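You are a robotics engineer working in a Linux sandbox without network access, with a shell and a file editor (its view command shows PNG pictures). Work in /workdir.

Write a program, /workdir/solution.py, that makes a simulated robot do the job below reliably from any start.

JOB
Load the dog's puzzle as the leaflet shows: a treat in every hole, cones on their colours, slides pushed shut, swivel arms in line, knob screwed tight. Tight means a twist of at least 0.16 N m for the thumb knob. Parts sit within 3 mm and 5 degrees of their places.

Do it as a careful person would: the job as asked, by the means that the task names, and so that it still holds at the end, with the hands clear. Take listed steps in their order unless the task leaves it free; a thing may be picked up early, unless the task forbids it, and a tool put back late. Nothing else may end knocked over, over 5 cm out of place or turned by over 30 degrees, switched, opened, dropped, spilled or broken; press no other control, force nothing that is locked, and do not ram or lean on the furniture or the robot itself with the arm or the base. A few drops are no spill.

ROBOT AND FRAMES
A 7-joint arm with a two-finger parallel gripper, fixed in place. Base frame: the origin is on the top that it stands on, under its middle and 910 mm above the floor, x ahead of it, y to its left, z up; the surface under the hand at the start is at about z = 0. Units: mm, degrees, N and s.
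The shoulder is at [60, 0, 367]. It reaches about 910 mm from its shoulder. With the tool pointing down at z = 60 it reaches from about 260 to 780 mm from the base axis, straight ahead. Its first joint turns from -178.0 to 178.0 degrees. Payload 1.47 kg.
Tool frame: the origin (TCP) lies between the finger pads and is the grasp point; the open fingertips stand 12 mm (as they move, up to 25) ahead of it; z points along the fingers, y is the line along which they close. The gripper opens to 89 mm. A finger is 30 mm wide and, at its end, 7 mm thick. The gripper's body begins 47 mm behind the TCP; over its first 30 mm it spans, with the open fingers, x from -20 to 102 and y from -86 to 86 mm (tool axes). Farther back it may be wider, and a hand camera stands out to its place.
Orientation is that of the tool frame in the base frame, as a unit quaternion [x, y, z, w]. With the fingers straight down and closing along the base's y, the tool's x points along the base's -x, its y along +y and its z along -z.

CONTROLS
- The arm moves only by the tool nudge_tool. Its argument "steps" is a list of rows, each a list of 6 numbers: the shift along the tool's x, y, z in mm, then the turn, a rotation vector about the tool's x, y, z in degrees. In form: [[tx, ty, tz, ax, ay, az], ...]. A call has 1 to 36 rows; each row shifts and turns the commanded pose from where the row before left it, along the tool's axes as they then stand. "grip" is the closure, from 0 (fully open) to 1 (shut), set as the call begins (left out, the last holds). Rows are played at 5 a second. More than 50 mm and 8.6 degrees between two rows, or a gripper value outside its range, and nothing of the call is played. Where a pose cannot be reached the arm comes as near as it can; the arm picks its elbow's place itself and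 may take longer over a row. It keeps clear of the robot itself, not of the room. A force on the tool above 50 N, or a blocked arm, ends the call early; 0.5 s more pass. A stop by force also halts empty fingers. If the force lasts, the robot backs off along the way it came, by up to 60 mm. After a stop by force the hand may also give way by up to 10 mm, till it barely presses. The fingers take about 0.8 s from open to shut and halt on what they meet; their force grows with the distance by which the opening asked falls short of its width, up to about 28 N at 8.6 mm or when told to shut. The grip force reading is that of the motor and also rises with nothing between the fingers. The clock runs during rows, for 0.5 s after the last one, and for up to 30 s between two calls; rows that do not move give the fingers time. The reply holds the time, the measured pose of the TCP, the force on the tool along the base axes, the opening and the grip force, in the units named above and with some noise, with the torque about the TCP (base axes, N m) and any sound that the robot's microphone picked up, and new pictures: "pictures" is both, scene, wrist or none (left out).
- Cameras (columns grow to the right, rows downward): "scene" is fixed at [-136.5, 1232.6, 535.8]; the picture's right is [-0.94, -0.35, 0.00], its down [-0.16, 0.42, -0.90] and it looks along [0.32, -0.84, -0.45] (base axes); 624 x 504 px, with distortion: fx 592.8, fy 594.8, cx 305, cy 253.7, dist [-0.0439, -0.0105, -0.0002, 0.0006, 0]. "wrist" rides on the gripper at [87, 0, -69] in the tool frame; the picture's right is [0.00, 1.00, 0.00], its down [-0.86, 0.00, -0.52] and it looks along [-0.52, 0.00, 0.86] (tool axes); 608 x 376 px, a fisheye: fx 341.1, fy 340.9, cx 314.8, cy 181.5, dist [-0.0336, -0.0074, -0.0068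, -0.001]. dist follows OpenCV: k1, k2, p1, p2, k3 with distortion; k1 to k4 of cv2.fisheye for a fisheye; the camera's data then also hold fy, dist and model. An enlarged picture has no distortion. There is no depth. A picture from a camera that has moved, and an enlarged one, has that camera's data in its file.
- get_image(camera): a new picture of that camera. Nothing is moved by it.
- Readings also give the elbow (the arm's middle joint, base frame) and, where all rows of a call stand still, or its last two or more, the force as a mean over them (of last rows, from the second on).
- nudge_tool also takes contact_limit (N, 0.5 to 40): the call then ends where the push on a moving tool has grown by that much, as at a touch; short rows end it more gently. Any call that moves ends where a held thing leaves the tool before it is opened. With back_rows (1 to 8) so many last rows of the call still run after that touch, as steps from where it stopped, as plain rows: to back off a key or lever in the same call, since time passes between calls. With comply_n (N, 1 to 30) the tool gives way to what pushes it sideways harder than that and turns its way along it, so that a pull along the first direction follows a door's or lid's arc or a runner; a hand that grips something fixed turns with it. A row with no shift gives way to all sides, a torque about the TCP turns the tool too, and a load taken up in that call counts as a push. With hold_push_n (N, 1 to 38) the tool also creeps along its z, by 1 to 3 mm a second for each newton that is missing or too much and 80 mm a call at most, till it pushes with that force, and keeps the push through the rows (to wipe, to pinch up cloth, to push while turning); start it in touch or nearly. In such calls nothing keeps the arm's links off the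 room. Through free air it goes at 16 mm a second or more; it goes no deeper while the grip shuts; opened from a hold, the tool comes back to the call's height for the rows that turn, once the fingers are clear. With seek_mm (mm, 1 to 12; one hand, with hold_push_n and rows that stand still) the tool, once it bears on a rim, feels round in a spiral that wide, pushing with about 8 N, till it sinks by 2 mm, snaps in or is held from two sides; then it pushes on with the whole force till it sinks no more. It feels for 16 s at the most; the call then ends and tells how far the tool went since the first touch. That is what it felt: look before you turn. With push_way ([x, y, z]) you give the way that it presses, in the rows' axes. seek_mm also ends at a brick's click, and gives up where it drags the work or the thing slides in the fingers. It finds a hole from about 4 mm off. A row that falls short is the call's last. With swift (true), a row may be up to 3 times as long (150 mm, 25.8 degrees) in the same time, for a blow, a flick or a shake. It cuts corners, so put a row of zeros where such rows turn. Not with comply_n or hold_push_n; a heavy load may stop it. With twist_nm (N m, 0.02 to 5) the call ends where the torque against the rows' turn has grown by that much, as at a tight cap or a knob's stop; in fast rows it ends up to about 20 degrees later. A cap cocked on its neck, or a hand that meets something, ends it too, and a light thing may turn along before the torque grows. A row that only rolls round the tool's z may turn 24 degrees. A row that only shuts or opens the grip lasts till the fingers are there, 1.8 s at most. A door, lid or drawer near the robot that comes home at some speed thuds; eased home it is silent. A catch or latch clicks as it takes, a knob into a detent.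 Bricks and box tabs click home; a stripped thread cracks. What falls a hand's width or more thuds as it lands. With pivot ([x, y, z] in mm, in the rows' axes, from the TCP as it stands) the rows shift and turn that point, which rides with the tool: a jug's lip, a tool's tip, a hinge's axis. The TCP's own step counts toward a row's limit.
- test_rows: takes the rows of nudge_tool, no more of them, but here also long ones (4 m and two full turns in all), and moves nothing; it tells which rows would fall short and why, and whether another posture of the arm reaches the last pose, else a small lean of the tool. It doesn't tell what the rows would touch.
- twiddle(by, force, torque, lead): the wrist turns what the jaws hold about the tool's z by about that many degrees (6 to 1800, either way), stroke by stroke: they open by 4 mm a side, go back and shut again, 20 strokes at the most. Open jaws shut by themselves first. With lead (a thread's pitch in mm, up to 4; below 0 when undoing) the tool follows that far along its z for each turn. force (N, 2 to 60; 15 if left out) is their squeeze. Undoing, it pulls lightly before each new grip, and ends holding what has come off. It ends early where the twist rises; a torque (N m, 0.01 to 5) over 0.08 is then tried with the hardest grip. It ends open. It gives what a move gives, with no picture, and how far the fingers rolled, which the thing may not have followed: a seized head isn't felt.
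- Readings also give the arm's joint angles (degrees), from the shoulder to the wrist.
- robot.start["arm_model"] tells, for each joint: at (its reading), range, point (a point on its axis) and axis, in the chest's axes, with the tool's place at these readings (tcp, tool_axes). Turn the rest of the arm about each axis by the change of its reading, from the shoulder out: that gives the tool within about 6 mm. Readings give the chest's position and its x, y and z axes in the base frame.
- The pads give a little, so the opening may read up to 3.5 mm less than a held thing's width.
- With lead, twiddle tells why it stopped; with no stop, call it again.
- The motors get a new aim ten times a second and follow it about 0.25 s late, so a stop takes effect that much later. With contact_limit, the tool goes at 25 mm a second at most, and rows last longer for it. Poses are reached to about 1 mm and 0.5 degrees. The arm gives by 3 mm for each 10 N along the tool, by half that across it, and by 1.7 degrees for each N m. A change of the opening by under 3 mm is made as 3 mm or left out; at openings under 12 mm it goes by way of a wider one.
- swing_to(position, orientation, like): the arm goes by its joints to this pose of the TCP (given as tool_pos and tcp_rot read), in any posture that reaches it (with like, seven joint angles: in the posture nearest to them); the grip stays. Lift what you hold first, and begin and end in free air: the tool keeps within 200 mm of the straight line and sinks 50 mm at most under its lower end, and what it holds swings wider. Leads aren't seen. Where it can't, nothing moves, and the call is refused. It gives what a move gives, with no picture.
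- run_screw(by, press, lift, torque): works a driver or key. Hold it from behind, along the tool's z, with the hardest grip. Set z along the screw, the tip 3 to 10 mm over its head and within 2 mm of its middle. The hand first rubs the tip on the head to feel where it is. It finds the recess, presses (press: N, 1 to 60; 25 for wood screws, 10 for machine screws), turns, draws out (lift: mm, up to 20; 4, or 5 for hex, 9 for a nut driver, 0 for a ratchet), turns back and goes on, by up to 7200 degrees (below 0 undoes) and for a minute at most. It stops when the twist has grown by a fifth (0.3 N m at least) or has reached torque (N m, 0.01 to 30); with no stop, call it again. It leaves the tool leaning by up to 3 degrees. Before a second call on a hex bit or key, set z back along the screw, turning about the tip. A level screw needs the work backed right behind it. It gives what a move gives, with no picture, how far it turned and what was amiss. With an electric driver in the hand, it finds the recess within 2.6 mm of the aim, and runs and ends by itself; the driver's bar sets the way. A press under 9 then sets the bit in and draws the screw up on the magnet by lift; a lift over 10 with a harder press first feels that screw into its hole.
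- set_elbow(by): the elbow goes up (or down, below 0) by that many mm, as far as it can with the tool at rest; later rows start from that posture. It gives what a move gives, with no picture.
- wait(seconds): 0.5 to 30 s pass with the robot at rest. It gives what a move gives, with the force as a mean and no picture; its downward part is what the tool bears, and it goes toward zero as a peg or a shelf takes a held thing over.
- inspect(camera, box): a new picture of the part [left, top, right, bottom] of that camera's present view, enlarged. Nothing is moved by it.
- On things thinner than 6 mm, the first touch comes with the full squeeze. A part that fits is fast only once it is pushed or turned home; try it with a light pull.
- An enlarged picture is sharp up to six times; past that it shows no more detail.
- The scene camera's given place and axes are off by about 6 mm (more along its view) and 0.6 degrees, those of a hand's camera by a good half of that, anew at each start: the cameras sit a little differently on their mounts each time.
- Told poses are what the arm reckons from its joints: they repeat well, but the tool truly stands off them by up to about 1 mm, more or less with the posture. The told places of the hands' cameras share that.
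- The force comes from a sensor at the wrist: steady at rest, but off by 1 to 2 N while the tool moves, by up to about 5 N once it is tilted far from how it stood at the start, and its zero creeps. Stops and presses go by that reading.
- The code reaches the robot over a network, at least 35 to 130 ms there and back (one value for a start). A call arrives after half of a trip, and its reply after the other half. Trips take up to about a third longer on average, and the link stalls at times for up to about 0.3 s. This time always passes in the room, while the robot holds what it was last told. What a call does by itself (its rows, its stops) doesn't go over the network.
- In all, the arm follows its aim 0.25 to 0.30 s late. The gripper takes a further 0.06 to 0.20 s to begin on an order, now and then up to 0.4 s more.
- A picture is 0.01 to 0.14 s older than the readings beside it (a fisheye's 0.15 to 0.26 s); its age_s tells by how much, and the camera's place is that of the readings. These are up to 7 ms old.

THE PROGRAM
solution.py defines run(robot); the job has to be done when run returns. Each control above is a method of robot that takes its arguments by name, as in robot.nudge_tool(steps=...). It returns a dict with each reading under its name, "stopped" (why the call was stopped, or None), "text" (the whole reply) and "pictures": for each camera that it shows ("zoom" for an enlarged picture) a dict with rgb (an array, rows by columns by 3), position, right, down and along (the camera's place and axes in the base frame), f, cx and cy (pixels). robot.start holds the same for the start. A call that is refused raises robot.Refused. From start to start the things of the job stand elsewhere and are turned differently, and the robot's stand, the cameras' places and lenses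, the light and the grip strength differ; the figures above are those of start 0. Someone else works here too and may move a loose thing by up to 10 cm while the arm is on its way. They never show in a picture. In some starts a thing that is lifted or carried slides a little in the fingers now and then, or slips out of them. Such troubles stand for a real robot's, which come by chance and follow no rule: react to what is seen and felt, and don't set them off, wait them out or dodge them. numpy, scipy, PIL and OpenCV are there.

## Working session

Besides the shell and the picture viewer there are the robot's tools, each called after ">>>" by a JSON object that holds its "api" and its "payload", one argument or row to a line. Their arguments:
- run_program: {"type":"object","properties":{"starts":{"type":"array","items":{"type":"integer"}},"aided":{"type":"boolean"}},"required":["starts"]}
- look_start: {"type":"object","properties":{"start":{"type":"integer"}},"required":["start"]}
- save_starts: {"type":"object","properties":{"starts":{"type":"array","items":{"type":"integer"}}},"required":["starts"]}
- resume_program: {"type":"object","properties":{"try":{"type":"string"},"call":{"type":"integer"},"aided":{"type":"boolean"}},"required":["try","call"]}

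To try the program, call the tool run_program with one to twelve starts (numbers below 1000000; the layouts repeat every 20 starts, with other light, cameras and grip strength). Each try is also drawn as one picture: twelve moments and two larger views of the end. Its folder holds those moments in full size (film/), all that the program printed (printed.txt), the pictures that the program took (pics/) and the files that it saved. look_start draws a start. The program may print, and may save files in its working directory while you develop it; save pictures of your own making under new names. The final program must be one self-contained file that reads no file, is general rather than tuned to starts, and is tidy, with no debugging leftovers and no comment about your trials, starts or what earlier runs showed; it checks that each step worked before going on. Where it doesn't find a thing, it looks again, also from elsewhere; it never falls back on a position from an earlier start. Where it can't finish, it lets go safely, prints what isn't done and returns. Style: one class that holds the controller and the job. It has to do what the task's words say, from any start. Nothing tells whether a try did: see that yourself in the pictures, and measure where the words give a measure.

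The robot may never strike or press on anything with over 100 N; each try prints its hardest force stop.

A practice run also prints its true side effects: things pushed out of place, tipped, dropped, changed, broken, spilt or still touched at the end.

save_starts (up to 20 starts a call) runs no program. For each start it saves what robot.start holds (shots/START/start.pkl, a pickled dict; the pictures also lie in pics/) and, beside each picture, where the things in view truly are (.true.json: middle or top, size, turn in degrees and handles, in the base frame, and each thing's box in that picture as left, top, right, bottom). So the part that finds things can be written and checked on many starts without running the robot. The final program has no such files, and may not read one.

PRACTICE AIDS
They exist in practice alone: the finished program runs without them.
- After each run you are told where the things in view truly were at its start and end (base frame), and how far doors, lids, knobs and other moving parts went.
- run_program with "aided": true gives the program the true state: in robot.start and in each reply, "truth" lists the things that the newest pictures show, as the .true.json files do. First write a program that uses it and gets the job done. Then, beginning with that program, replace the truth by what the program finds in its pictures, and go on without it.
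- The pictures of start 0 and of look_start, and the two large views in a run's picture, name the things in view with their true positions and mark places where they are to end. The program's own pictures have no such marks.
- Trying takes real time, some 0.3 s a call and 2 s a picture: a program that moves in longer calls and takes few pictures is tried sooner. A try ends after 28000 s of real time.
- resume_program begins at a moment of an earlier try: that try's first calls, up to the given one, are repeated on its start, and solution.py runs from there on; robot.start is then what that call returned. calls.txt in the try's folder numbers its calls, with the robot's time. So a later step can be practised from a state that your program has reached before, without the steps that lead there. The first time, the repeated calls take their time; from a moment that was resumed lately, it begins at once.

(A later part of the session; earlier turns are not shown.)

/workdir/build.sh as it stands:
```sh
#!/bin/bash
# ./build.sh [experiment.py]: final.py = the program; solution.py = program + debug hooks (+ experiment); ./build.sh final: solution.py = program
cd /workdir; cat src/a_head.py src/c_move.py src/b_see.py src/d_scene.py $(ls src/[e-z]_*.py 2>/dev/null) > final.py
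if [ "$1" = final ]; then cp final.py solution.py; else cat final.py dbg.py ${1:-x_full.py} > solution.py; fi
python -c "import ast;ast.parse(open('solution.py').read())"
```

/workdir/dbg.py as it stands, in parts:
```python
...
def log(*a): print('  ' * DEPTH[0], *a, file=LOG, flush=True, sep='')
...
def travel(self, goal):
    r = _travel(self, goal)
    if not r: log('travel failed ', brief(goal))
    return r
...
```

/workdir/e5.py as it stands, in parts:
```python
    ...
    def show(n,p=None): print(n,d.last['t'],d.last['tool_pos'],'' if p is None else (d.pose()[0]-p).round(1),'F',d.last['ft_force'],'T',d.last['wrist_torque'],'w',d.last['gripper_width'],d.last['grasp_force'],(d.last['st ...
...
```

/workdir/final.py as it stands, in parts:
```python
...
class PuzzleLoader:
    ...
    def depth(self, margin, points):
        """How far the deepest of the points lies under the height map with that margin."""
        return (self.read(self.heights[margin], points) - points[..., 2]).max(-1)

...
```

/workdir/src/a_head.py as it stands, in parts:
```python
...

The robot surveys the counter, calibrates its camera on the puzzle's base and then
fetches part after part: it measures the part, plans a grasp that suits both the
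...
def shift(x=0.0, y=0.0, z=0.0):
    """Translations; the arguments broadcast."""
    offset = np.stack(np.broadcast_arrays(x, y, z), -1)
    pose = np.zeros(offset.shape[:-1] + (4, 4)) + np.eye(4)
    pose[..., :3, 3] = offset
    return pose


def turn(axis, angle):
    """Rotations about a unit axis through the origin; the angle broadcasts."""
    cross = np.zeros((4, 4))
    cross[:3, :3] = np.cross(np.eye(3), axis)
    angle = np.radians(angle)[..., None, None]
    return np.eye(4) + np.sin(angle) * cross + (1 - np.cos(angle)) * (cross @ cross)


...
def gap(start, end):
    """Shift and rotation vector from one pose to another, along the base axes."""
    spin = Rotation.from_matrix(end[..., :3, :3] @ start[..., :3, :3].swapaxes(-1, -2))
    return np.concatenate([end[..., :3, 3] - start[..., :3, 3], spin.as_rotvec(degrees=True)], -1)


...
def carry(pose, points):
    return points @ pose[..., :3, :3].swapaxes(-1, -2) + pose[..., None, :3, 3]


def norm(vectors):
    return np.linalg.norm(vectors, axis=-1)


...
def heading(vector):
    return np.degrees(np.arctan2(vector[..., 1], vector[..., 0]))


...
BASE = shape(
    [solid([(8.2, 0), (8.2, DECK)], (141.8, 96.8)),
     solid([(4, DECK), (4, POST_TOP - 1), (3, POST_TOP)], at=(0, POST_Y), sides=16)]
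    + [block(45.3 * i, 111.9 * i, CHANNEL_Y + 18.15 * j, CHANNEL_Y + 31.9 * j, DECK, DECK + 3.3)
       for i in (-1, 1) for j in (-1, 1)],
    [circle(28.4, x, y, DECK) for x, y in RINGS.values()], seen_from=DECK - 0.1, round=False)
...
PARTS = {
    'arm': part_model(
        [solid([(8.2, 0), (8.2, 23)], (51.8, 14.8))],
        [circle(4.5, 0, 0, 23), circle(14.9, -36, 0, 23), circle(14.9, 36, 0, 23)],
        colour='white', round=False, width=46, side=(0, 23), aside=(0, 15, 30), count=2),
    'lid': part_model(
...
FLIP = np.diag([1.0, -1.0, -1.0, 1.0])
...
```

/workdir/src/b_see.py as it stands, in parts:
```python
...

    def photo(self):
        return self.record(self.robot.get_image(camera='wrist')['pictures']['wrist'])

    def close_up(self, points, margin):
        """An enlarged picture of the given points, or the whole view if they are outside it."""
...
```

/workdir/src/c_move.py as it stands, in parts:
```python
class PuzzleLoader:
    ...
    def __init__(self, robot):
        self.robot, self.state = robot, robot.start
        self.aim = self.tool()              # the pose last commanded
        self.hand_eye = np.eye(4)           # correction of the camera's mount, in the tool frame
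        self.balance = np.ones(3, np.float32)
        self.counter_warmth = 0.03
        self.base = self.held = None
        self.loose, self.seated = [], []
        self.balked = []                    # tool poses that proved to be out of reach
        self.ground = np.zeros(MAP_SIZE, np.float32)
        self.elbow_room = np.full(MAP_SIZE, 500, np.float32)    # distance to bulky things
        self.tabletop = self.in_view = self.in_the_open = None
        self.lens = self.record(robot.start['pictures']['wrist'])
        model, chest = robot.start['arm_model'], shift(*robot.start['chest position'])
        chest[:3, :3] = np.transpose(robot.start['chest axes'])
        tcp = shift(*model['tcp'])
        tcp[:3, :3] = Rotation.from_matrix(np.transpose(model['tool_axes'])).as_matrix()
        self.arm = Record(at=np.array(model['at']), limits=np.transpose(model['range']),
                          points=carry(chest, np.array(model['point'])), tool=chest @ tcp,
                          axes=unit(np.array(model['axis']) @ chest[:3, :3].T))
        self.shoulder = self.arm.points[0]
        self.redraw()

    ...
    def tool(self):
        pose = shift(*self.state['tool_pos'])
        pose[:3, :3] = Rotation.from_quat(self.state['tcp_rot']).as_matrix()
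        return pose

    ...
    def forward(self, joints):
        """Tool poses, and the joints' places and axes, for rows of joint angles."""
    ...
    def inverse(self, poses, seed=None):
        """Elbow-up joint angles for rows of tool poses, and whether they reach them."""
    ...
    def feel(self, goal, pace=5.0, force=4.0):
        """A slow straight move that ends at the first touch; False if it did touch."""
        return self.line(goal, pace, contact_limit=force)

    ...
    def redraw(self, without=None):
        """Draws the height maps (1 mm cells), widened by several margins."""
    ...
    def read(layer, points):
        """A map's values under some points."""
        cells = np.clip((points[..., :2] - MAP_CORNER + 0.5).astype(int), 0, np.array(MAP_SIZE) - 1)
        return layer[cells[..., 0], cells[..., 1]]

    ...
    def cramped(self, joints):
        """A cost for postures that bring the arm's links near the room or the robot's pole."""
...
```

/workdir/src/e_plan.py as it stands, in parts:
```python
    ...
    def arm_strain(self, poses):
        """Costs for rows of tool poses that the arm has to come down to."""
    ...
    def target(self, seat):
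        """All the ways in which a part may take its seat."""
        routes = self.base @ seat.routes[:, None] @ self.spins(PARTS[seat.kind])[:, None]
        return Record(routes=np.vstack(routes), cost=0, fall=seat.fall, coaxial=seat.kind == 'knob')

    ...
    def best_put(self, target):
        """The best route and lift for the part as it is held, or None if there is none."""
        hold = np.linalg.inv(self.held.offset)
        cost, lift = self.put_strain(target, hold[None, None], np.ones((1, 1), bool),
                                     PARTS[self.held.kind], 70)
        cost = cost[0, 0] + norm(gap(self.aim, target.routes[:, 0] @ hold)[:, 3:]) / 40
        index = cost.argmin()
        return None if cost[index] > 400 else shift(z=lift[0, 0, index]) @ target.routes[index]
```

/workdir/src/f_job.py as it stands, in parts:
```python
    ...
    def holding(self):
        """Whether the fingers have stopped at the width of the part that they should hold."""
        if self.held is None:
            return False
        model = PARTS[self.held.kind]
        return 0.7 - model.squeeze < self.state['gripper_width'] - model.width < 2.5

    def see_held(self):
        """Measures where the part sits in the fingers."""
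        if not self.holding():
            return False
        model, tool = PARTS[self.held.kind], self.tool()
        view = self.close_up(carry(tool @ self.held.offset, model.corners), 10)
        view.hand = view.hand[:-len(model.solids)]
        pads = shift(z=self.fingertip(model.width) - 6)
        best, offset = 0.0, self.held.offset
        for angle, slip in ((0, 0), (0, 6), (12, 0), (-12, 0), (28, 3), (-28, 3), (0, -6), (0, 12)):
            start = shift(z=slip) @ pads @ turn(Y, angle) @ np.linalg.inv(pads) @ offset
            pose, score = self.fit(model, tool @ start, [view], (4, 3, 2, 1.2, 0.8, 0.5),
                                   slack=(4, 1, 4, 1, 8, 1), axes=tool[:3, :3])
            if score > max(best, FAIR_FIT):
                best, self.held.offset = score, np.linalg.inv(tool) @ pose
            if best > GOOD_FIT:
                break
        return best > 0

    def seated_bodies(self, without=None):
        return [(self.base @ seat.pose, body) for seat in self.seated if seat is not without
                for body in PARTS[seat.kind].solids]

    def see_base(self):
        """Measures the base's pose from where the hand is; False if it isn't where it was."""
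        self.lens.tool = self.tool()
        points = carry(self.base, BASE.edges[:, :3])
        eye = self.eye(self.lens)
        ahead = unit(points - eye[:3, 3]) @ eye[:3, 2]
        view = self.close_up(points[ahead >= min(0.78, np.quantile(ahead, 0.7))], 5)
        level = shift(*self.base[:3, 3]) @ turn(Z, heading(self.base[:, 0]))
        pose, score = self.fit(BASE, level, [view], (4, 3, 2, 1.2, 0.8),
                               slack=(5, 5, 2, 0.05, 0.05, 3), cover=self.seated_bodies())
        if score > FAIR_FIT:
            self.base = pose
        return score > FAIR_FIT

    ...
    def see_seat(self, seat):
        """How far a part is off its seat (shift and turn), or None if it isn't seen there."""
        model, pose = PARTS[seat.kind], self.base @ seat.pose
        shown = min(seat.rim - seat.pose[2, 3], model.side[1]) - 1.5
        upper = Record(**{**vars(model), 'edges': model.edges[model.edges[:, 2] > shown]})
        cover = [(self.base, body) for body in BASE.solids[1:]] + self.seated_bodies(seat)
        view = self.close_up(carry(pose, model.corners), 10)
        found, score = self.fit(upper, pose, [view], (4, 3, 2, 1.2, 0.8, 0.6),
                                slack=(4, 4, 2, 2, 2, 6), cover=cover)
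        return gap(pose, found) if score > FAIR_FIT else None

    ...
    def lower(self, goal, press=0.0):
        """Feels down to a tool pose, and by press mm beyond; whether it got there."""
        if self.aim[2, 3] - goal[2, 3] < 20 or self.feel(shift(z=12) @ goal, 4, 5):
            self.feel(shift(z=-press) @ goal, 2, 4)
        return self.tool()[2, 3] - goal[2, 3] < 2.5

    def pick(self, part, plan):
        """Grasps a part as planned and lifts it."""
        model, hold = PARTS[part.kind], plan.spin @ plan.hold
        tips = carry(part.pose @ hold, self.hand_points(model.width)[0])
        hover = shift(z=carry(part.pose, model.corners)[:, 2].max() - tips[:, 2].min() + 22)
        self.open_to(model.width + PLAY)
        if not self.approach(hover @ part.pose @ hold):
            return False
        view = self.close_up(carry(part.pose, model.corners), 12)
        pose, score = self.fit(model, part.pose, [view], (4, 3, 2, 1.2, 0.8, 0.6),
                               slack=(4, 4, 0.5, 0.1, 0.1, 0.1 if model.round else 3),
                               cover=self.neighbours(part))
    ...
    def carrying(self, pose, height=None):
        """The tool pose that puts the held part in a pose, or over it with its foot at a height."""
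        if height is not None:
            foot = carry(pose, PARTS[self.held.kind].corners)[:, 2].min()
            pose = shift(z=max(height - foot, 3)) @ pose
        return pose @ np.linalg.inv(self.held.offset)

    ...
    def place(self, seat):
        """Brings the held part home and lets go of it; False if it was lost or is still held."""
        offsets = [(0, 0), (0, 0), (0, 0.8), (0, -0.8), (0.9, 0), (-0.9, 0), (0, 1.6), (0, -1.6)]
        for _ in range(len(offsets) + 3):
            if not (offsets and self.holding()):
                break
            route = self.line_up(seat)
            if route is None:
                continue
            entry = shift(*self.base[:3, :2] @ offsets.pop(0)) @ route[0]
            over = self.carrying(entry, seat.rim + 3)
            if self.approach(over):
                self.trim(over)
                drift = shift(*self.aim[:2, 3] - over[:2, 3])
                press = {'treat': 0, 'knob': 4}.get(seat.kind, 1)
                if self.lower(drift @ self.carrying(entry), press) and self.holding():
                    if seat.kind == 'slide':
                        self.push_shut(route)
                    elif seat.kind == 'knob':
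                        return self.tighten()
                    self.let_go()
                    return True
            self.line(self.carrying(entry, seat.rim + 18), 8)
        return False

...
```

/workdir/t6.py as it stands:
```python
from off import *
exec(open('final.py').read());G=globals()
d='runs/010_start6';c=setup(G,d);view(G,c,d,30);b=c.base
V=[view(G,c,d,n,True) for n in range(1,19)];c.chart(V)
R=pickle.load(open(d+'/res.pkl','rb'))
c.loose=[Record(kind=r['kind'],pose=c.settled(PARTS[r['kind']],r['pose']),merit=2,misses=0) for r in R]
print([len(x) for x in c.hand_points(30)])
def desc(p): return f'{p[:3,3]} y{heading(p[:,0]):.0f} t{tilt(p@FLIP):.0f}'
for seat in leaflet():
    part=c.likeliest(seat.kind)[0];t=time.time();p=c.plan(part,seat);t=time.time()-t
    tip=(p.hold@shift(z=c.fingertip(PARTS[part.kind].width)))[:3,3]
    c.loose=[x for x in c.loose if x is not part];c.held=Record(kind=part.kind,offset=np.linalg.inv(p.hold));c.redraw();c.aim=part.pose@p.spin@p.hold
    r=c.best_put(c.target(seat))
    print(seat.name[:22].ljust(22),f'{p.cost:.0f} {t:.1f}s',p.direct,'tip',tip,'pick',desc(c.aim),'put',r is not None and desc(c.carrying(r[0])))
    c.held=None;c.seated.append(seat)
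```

```bash
cd /workdir && python - <<'E'
def sub(f,*pairs):
    s=open(f).read()
    for a,b in zip(pairs[::2],pairs[1::2]):
        assert s.count(a)==1,(f,a,s.count(a)); s=s.replace(a,b)
    open(f,'w').write(s)
open('ed.py','w').write('''def sub(f,*pairs):
    f='/workdir/'+(f if '.' in f else __import__('glob').glob(f'/workdir/src/{f}_*')[0][9:]);s=open(f).read()
    for a,b in zip(pairs[::2],pairs[1::2]):
        assert s.count(a)==1,(f,a,s.count(a)); s=s.replace(a,b)
    open(f,'w').write(s)
''')
sub('src/b_see.py','''    def photo(self):
''','''    def settle(self):
        """Lets the arm come to rest; a picture is older than the readings beside it."""
        if self.state is not self.at_rest:
            self.state = self.at_rest = self.robot.wait(seconds=0.6)

    def photo(self):
        self.settle()
''','''        self.lens.tool = self.tool()
        pixels''','''        self.settle()
        self.lens.tool = self.tool()
        pixels''')
sub('src/c_move.py','self.robot, self.state = robot, robot.start','self.robot, self.state, self.at_rest = robot, robot.start, None')
sub('src/f_job.py','''        cover = [(self.base, body) for body in BASE.solids[1:]] + self.seated_bodies(seat)
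''','''        cover = [(self.base, body) for body in BASE.solids[1:]]
        if seat.kind != 'treat':            # the models have no cups to look into
            cover += self.seated_bodies(seat)
''','''        if self.aim[2, 3] - goal[2, 3] < 20 or self.feel(shift(z=12) @ goal, 4, 5):
            self.feel(shift(z=-press) @ goal, 2, 4)
        return self.tool()[2, 3] - goal[2, 3] < 2.5
''','''        if self.aim[2, 3] - goal[2, 3] < 20 or self.feel(shift(z=12) @ goal, 4, 5):
            self.feel(shift(z=-press) @ goal, 2, 4)
        return self.tool()[2, 3] - goal[2, 3] < 2.5

    def seat_down(self, seat, entry):
        """Lowers the held part into its seat; once it has entered, it may rub on the way."""
        goal, press = self.carrying(entry), {'treat': 0, 'knob': 4}.get(seat.kind, 1)
        for _ in range(4):
            goal[:2, 3] = self.aim[:2, 3]
            if self.lower(goal, press):
                return self.holding()
            if (self.tool() @ self.held.offset)[2, 3] > seat.rim - 4 or not self.holding():
                break
        return False
''','''                drift = shift(*self.aim[:2, 3] - over[:2, 3])
                press = {'treat': 0, 'knob': 4}.get(seat.kind, 1)
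                if self.lower(drift @ self.carrying(entry), press) and self.holding():
''','''                if self.seat_down(seat, entry):
''','''        model, tool = PARTS[self.held.kind], self.tool()
        view = self.close_up(carry(tool @ self.held.offset, model.corners), 10)
        view.hand =''','''        model = PARTS[self.held.kind]
        view = self.close_up(carry(self.tool() @ self.held.offset, model.corners), 10)
        tool, view.hand = view.tool,''')
sub('src/e_plan.py','''        cost = cost[0, 0] + norm(gap(self.aim, target.routes[:, 0] @ hold)[:, 3:]) / 40
''','''        swivel = norm(gap(self.aim, target.routes[:, 0] @ hold)[:, 3:])
        cost = cost[0, 0] + swivel / 60 + 12 * (swivel > 6)
''')
E
./build.sh; cat > t7.py <<'E'
exec(open('t6.py').read().split("print([len")[0])
c.redraw()
for p in ([321,18,60],[386,19,60],[250,46,56],[353,129,106],[456,293,33]):
  for t in (0,10,-10,20):
    P=(shift(*p)@turn(Z,heading(np.array(p)-c.shoulder))@turn(Y,t)@FLIP)[None];q,ok=c.inverse(P)
    pl=c.forward(q)[1][0]
    print(p,t,q[0].round(),ok,c.cramped(q).round(1),c.arm_strain(P).round(1),pl[5].round(),pl[6].round(),c.read(c.elbow_room,pl[5:]))
E
python t7.py
```

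```text
[321, 18, 60] 0 [  4.   9.  -0. 169.  -0.   1.  -0.] [ True] [0.] [6.2] [245.  13. 307.] [321.  18. 210.] [336.48 264.76]
[321, 18, 60] 10 [  4.  11.  -0. 161.  -0.  18.  -0.] [ True] [0.] [0.] [289.  16. 316.] [347.  20. 208.] [294.46 240.88]
[321, 18, 60] -10 [  4.  13.  -0. 175.  -0. -19.  -0.] [False] [0.] [10012.] [206.  10. 290.] [298.  16. 208.] [372.67 285.39]
[321, 18, 60] 20 [  4.  15.  -0. 153.  -0.  32.  -0.] [ True] [0.] [0.] [334.  19. 318.] [372.  21. 201.] [252.36 218.59]
[386, 19, 60] 0 [  3.  15.  -0. 157.  -0.   8.  -0.] [ True] [0.] [0.] [310.  15. 307.] [386.  19. 210.] [275.49 208.09]
[386, 19, 60] 10 [  3.  17.  -0. 149.  -0.  24.  -0.] [ True] [0.] [0.] [354.  17. 316.] [412.  20. 208.] [235.98 186.17]
[386, 19, 60] -10 [  3.  17.   0. 164.  -0. -10.  -0.] [ True] [0.] [0.9] [269.  12. 290.] [360.  17. 208.] [314.36 230.87]
[386, 19, 60] 20 [  3.  22.  -0. 140.  -0.  38.  -0.] [ True] [0.] [0.] [399.  20. 318.] [437.  22. 201.] [197.2 166.9]
[250, 46, 56] 0 [ 14.   5.  -0. 175.   0.  -6.  -0.] [False] [0.] [10012.] [212.  37. 313.] [295.  57. 225.] [358.8  274.53]
[250, 46, 56] 10 [ 14.   6.  -0. 174.  -0.  11.   0.] [ True] [0.] [10010.6] [219.  38. 312.] [275.  52. 204.] [352.48 294.82]
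[250, 46, 56] -10 [ 14.   7.  -0. 175.  -0. -25.  -0.] [False] [0.] [10012.] [210.  36. 307.] [315.  62. 248.] [360.72 253.65]
[250, 46, 56] 20 [ 14.   9.  -0. 165.  -0.  25.  -0.] [ True] [0.] [2.3] [263.  49. 314.] [300.  58. 197.] [307.47 268.21]
[353, 129, 106] 0 [ 24.   3.  -0. 160.  -0.  17.  -0.] [ True] [0.] [0.] [283.  98. 353.] [353. 129. 256.] [276.56 202.99]
[353, 129, 106] 10 [ 24.   7.  -0. 151.  -0.  32.  -0.] [ True] [0.] [0.] [324. 116. 362.] [377. 139. 254.] [232.22 178.28]
[353, 129, 106] -10 [ 24.   2.  -0. 167.   0.   1.  -0.] [ True] [0.] [4.3] [245.  82. 336.] [329. 118. 254.] [316.95 227.98]
[353, 129, 106] 20 [ 24.  13.  -0. 142.  -0.  45.  -0.] [ True] [0.] [0.] [365. 134. 364.] [400. 150. 247.] [190.52 154.  ]
[456, 293, 33] 0 [ 36.  37.  -0. 121.   0.  22.  -0.] [ True] [0.] [0.] [395. 248. 280.] [456. 293. 183.] [152.01  86.37]
[456, 293, 33] 10 [ 36.  41.  -0. 111.  -0.  38.  -0.] [ True] [1.6] [1.6] [430. 274. 289.] [477. 308. 181.] [114.02  66.  ]
[456, 293, 33] -10 [ 36.  36.   0. 130.   0.   5.  -0.] [ True] [0.] [0.] [361. 223. 263.] [435. 278. 181.] [188.1 110. ]
[456, 293, 33] 20 [36. 47. -0. 99. -0. 54. -0.] [ True] [26.5] [26.5] [467. 301. 291.] [497. 323. 174.] [76.   44.72]
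```

```bash
cd /workdir && python - <<'E'
from ed import sub
sub('c','low, high = self.arm.limits + np.array([[6], [-6]])','low, high = self.arm.limits + np.array([[2], [-2]])')
sub('e','''        cost = (self.cramped(joints) + np.maximum(18 - margin, 0) + abs(joints[:, 6]) / 200
                + np.maximum(abs(joints[:, 4]) - 60, 0) / 5)
''','''        cost = self.cramped(joints) + np.maximum(13 - margin, 0) ** 2 / 4 + abs(joints[:, 6]) / 200
''','''            on_pad = (abs(local[..., 0]) < 13) & (local[..., 2] < tip - 1.5)
''','''            on_pad = np.clip((14 - abs(local[..., 0])) / 7, 0, 1) * (local[..., 2] < tip - 1.5)
''')
sub('c','''                + 0.5 * np.maximum(self.depth(45, links) + 45, 0))''','''                + 0.5 * np.maximum(self.depth(45, links) + 45, 0)
                + np.maximum(abs(joints[:, 4]) - 70, 0) / 5)''',
'"""A cost for postures that bring the arm\'s links near the room or the robot\'s pole."""','"""A cost for postures that twist the wrist or bring the links near the room or the pole."""')
E
./build.sh; python t6.py | cut -c1-130; cat > sum.py <<'E'
"""sum.py RUN : one line of anomalies for each fill"""
import sys,glob,re
for d in sorted(glob.glob(f'/workdir/runs/{sys.argv[1]}*')):
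    try: L=open(d+'/log.txt').read().split('\n')
    except OSError: print(d,'no log');continue
    print('==',d.split('/')[-1],open(d+'/printed.txt').read().strip().replace('\n',' | ')[-150:])
    cur=['start',0];ev=[];cnt={}
    def flush():
        if ev: print(f'  L{cur[1]} {cur[0]}:',' '.join(ev)[:int(sys.argv[2]) if len(sys.argv)>2 else 260])
    for k,l in enumerate(L):
        s=l.strip()
        if s.startswith('>fill'): flush();cur=[re.sub('treat under the|treat in the|swivel ','t',s[6:].split('@')[0].strip())+' '+s.split()[-1],k+1];ev=[]
        elif s.startswith('<study -> None'): ev.append('study-')
        elif s.startswith('<pick -> False'): ev.append('pick-')
        elif s.startswith('<line_up -> None'): ev.append('lineup-')
        elif s.startswith('<place -> False'): ev.append('PLACE-')
        elif s.startswith('<sits -> False'): ev.append('SITS-')
        elif s.startswith('<calibrate -> False'): ev.append('CALIB-')
        elif s.startswith('>look_round') and cur[1]: ev.append('LOOK')
        elif s.startswith('>find_base'): ev.append('FINDBASE')
        elif s.startswith('<set_aside'): ev.append('aside'+'+-'['False' in s])
        elif s.startswith('travel failed'): ev.append('trav-')
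        elif s.startswith('!!'): ev.append('refused')
        elif s.startswith('lower') and 'False' in s: ev.append('low-')
        elif s.startswith('best_put') and 'None' in s: ev.append('noput')
        elif s.startswith('plan'):
            m=re.search(r'cost=([\d.]+)',s.split('->')[-1])
            if not m: ev.append('NOPLAN')
            elif float(m[1])>60: ev.append(f'cost{float(m[1]):.0f}')
        elif s.startswith('fit') and 'calibrate' not in s:
            m=re.match(r'fit (\w+) \[(v\d+).*?\] ([\d.]+)',s)
            if float(m[3])<.7: ev.append(f'{m[1].replace("see_","")}:{m[2]}={m[3][1:]}')
        elif s.startswith('measure'):
            m=re.search(r',(v\d+)\] -> ([\d.]+)',s)
            if float(m[2])<.75: ev.append(f'meas:{m[1]}={m[2][1:]}')
        elif s.startswith('. #'):
            if re.search('thud|crack',s): ev.append('THUD'+s.split()[1])
            elif re.search('left the|slip',s): ev.append('SLIP'+s.split()[1])
            elif 'N stopped' in s and 'changed by as much' not in s or re.search(r'N [a-z]',s) and 'changed by as much' not in s and 'twiddle' not in s: ev.append('STOP'+s.split()[1])
        elif s.startswith('Traceback'): ev.append('CRASH')
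    flush()
E
```

```text
[200, 528]
treat under the blue c 20 0.7s True tip [0. 0. 8.] pick [453.29 292.8   33.92] y88 t0 put [321.71  18.16  60.  ] y92 t0
treat under the green  26 0.7s True tip [0. 0. 6.] pick [469.   354.06  32.45] y-172 t10 put [384.61  16.33  62.22] y-118 t10
treat under the yellow 18 0.6s True tip [0. 0. 6.] pick [301.11 344.39  31.39] y60 t0 put [379.84 240.07  60.  ] y62 t0
treat under the red co 18 0.6s True tip [0. 0. 6.] pick [236.08 369.28  31.69] y65 t0 put [314.87 238.05  60.  ] y62 t0
treat under the left s 28 0.6s True tip [0. 0. 6.] pick [262.79 657.17  41.95] y132 t0 put [244.83 205.87  63.23] y137 t0
treat under the right  39 0.6s True tip [-8.  0. 10.] pick [195.81 580.78  44.54] y82 t20 put [249.94  46.53  66.67] y77 t20
left slide             7 1.4s True tip [ 0.  0. 18.] pick [ 475.45 -276.43   42.17] y-92 t10 put [251.05 128.18  67.97] y32 t10
right slide            14 1.4s True tip [ 0.  0. 18.] pick [474.26 -36.56  43.29] y-57 t10 put [251.19 123.81  67.96] y152 t10
blue cone              5 1.1s True tip [ 0.  0. 18.] pick [427.06 634.25  54.73] y-64 t10 put [323.89  14.62  64.46] y-58 t10
green cone             5 1.1s True tip [ 0.  0. 18.] pick [504.96 590.73  44.39] y52 t10 put [383.85  17.15  64.43] y47 t10
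yellow cone            2 1.1s True tip [ 0.  0. 14.] pick [287.41 454.52  50.32] y62 t0 put [379.85 240.06  61.03] y62 t0
red cone               2 1.1s True tip [ 0.  0. 14.] pick [ -1.49 444.72  39.32] y105 t0 put [314.88 238.04  61.06] y17 t0
lower swivel arm       18 0.2s True tip [30.  0. 10.] pick [ 204.88 -144.84   40.76] y-90 t20 put [354.46  91.21  65.  ] y-88 t20
left treat in the lowe 27 0.6s True tip [-2.5  0.   6. ] pick [141.26 734.9   31.88] y86 t10 put [352.38 158.29  85.06] y92 t10
right treat in the low 22 0.6s True tip [-5.  0.  6.] pick [ 75.56 298.98  31.81] y83 t0 put [354.56  88.19  82.85] y92 t0
upper swivel arm       6 0.2s True tip [ 0.  0. 10.] pick [ 398.95 -126.12   43.95] y-15 t0 put [353.29 129.15  89.44] y-88 t0
left treat in the uppe 21 0.7s True tip [0. 0. 6.] pick [ 72.92 369.41  31.88] y81 t0 put [352.18 165.13 105.85] y77 t0
right treat in the upp 21 0.5s True tip [0. 0. 6.] pick [ 42.39 602.25  30.87] y90 t0 put [354.41  93.16 105.85] y92 t0
lid                    6 0.1s True tip [0. 0. 4.] pick [ 296.98 -267.71   36.55] y-96 t9 put [353.3  129.13 106.44] y-88 t0
knob                   2 0.6s True tip [0. 0. 4.] pick [ 114.76 -271.71   28.87] y-79 t0 put [353.31 129.11 130.16] y-73 t0
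```

>>> {"api": "run_program", "payload": {
  "starts": [6,1,15]
}}

```text
start 6: the program ran to its end; ended at 1095 s after 769 calls; force stops 0; side effects: none; picture: runs/012_start6/film.png
truly, at the start (base frame, mm): dog puzzle base middle [313.0, 128.0, 52.0], turned -89.0 degrees; dog treat middle [42.0, 601.0, 8.0], turned 11.0 degrees; dog treat middle [73.0, 369.0, 8.0], turned -9.0 degrees; dog treat middle [141.0, 741.0, 8.0], turned -29.0 degrees; dog treat middle [77.0, 303.0, 8.0], turned 55.0 degrees; dog treat middle [302.0, 344.0, 8.0], turned -51.0 degrees; dog treat middle [474.0, 354.0, 8.0], turned -142.0 degrees; dog treat middle [263.0, 657.0, 18.0], turned 117.0 degrees; dog treat middle [236.0, 369.0, 8.0], turned -75.0 degrees; dog treat middle [196.0, 580.0, 18.0], turned -132.0 degrees; dog treat middle [454.0, 292.0, 8.0], turned 68.0 degrees; red cone middle [-2.0, 444.0, 25.0], turned -136.0 degrees; yellow cone middle [288.0, 454.0, 35.0], turned -103.0 degrees; green cone middle [508.0, 594.0, 25.0], turned 113.0 degrees; blue cone middle [426.0, 638.0, 35.0], turned 8.0 degrees; slide cover middle [476.0, -272.0, 14.0], turned 148.0 degrees
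truly, at the end (base frame, mm): dog puzzle base middle [313.0, 128.0, 52.0], turned -89.0 degrees; red cone middle [315.0, 238.0, 49.0], turned 141.0 degrees; yellow cone middle [381.0, 240.0, 49.0], turned -110.0 degrees; green cone middle [386.0, 20.0, 49.0], turned 113.0 degrees; blue cone middle [320.0, 18.0, 49.0], turned 9.0 degrees; slide cover middle [248.0, 45.0, 40.0], turned -89.0 degrees; slide cover middle [244.0, 207.0, 40.0], turned -89.0 degrees; swivel arm middle [353.0, 129.0, 69.0], turned -89.0 degrees; swivel arm middle [353.0, 129.0, 46.0], turned -89.0 degrees; swivel cover middle [353.0, 129.0, 86.0], turned -88.0 degrees; thumb knob middle [353.0, 129.0, 104.0], turned 152.0 degrees; dog puzzle leaflet middle [642.0, 234.0, 133.0], turned -86.0 degrees; biscuit barrel lid middle [640.0, -150.0, 189.0], turned -120.0 degrees
The puzzle is loaded.
1094.8 s 769 calls 65 cpu

start 1: the program ran to its end; ended at 1107 s after 901 calls; force stops 0; side effects: dp knob is still touched; picture: runs/012_start1/film.png
truly, at the start (base frame, mm): dog puzzle base middle [284.0, 131.0, 52.0], turned -86.0 degrees; dog treat middle [542.0, 559.0, 8.0], turned 39.0 degrees; dog treat middle [158.0, 391.0, 8.0], turned 133.0 degrees; dog treat middle [413.0, 320.0, 8.0], turned 165.0 degrees; dog treat middle [323.0, 368.0, 8.0], turned 121.0 degrees; dog treat middle [239.0, 640.0, 18.0], turned -111.0 degrees; dog treat middle [315.0, 543.0, 18.0], turned 89.0 degrees; dog treat middle [459.0, 157.0, 8.0], turned -71.0 degrees; dog treat middle [134.0, 313.0, 8.0], turned 60.0 degrees; dog treat middle [506.0, 624.0, 8.0], turned 37.0 degrees; dog treat middle [-13.0, 329.0, 8.0], turned 165.0 degrees; red cone middle [35.0, 402.0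, 25.0], turned 50.0 degrees; yellow cone middle [365.0, 613.0, 35.0], turned 25.0 degrees; green cone middle [224.0, 344.0, 25.0], turned -6.0 degrees; blue cone middle [78.0, 596.0, 25.0], turned -31.0 degrees; slide cover middle [114.0, -166.0, 14.0], turned -128.0 degrees
truly, at the end (base frame, mm): dog puzzle base middle [284.0, 131.0, 52.0], turned -86.0 degrees; red cone middle [282.0, 242.0, 49.0], turned -20.0 degrees; yellow cone middle [347.0, 246.0, 49.0], turned 27.0 degrees; green cone middle [361.0, 26.0, 49.0], turned 0.0 degrees; blue cone middle [296.0, 22.0, 49.0], turned -30.0 degrees; slide cover middle [222.0, 46.0, 40.0], turned -86.0 degrees; slide cover middle [213.0, 208.0, 40.0], turned 94.0 degrees; swivel arm middle [323.0, 134.0, 69.0], turned -86.0 degrees; swivel arm middle [324.0, 133.0, 46.0], turned -86.0 degrees; swivel cover middle [324.0, 133.0, 86.0], turned -86.0 degrees; thumb knob middle [47.0, 421.0, 400.0], turned -84.0 degrees
Not done: knob
1106.9 s 901 calls 84 cpu

start 15: the program ran to its end; ended at 1133 s after 753 calls; force stops 0; side effects: none; picture: runs/012_start15/film.png
truly, at the start (base frame, mm): dog puzzle base middle [264.0, -8.0, 52.0], turned -90.0 degrees; dog treat middle [274.0, 418.0, 18.0], turned -107.0 degrees; dog treat middle [228.0, 562.0, 8.0], turned -89.0 degrees; dog treat middle [332.0, 230.0, 8.0], turned 71.0 degrees; dog treat middle [79.0, 348.0, 8.0], turned 13.0 degrees; dog treat middle [62.0, 449.0, 8.0], turned 150.0 degrees; dog treat middle [330.0, 335.0, 18.0], turned -133.0 degrees; dog treat middle [204.0, 195.0, 8.0], turned -163.0 degrees; dog treat middle [363.0, 182.0, 8.0], turned 161.0 degrees; dog treat middle [448.0, 294.0, 12.0],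 turned -150.0 degrees; dog treat middle [82.0, 283.0, 8.0], turned -169.0 degrees; red cone middle [78.0, 558.0, 25.0], turned -139.0 degrees; yellow cone middle [445.0, 184.0, 25.0], turned -82.0 degrees; green cone middle [167.0, 461.0, 35.0], turned 68.0 degrees; blue cone middle [457.0, 422.0, 30.0], turned 108.0 degrees; slide cover middle [267.0, -447.0, 19.0], turned -58.0 degrees
truly, at the end (base frame, mm): dog puzzle base middle [263.0, -8.0, 52.0], turned -90.0 degrees; red cone middle [268.0, 101.0, 49.0], turned 129.0 degrees; yellow cone middle [333.0, 102.0, 49.0], turned -81.0 degrees; green cone middle [334.0, -118.0, 49.0], turned 11.0 degrees; blue cone middle [269.0, -119.0, 49.0], turned -162.0 degrees; slide cover middle [197.0, -90.0, 40.0], turned -90.0 degrees; slide cover middle [197.0, 72.0, 40.0], turned 90.0 degrees; swivel arm middle [304.0, -8.0, 69.0], turned -90.0 degrees; swivel arm middle [303.0, -8.0, 46.0], turned -90.0 degrees; swivel cover middle [303.0, -9.0, 86.0], turned 90.0 degrees; thumb knob middle [303.0, -8.0, 104.0], turned 22.0 degrees; dog puzzle leaflet middle [640.0, 123.0, 133.0], turned -84.0 degrees; biscuit barrel lid middle [640.0, -300.0, 189.0], turned -120.0 degrees
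The puzzle is loaded.
1132.5 s 752 calls 70 cpu
```

```bash
cd /workdir
python sum.py 012 400; awk '/>fill knob/,0' runs/012_start6/log.txt | grep -v "see_base  ->\|see_held  ->\|best_put\|measure" | cut -c1-170 | tail -22
```

```text
== 012_start1 Not done: knob | 1106.9 s 901 calls 84 cpu
  L97 t red cone #155: lineup-
  L195 left slide #258: low-
  L238 right slide #304: study- LOOK study- LOOK
  L342 yellow cone #495: low-
  L413 lower tarm #576: low-
  L503 upper tarm #683: low- low-
  L624 knob #824: pick:v224=.59 low- pick- held:v231=.64 held:v231=.61 held:v231=.68 held:v231=.51 held:v231=.64 held:v231=.65 held:v231=.47 noput lineup- noput lineup- noput lineup- noput lineup- noput lineup- noput lineup- noput lineup- noput lineup- noput lineup- noput lineup- noput lineup- PLACE- held:v232=.65 held:v232=.59 held:v232=.64 held:v232=.66 held:v232=.61 held:v232=.67 held:v232=.67 held:v232=.43 held
== 012_start15 The puzzle is loaded. | 1132.5 s 752 calls 70 cpu
  L0 start: refused trav-
  L129 t left slide #193: meas:v57=.69
  L378 lower tarm #476: low-
  L528 right t upper arm #646: meas:v174=.61 cost67 lineup-
== 012_start6 The puzzle is loaded. | 1094.8 s 769 calls 65 cpu
  L346 red cone #440: pick:v122=.43 pick-
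  L385 lower tarm #486: low- low-
  L448 right t lower arm #559: meas:v152=.74
  L478 upper tarm #592: held:v164=.48
  L568 lid #696: meas:v187=.73 low- low-
    lower <[ 114.4 -272.6   29. ] y-77.8 t0.0> -> True (0.0)
    . #748 nudge_tool g=0.76 [114.3, -272.3, 28.9] F[0.0, 0.3, -1.4] w29.6 24.0N   
  <pick -> True (0.1)
  >place knob @913.2 #749
    >line_up knob @913.2 #749
      fit see_base [v197] 0.91 d[ 0.2 -0.1  0.1  0.  -0.  -0. ]
      fit see_held [v198] 0.95 d[-0.1 -0.2 -0.1 -0.  -0.1 -0. ]
    <line_up -> arr(1, 4, 4) (0.3)
    . #759 nudge_tool g=-1.00 [353.0, 129.6, 129.1] F[0.1, 0.4, -1.4] w29.6 24.4N stopped in row 5: the force on the tool changed by as much as was asked; the commanded p
    lower <[353.1 130.  131.5] y-73.5 t0.1> 4 -> True (0.0)
    >tighten  @924.1 #759
      . #760 twiddle g=-1.00 [353.1, 128.6, 127.4] F[0.0, 0.6, -1.7] w44.5 0.1N   360.0
      . #761 twiddle g=-1.00 [352.8, 128.2, 124.7] F[0.0, 0.9, -1.5] w44.5 0.0N   720.0
      . #762 twiddle g=-1.00 [353.2, 130.1, 122.2] F[0.1, 0.8, -1.5] w43.9 0.1N   720.0
      . #763 twiddle g=-1.00 [352.9, 129.0, 120.5] F[0.1, 0.7, -1.7] w43.6 0.0N the twist at the wrist rose to the torque asked for  365.0
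    <tighten -> True (0.2)
  <place -> True (0.5)
  >sits knob @1090.5 #764
    fit see_seat [v199] 0.88 d[-0.3  0.3  0.3  0.4 -0.   0.1]
    see_seat knob -> [-0.3  0.3  0.3  0.4 -0.   0.1] (0.1)
  <sits -> True (0.1)
<fill -> True (2.1)
```

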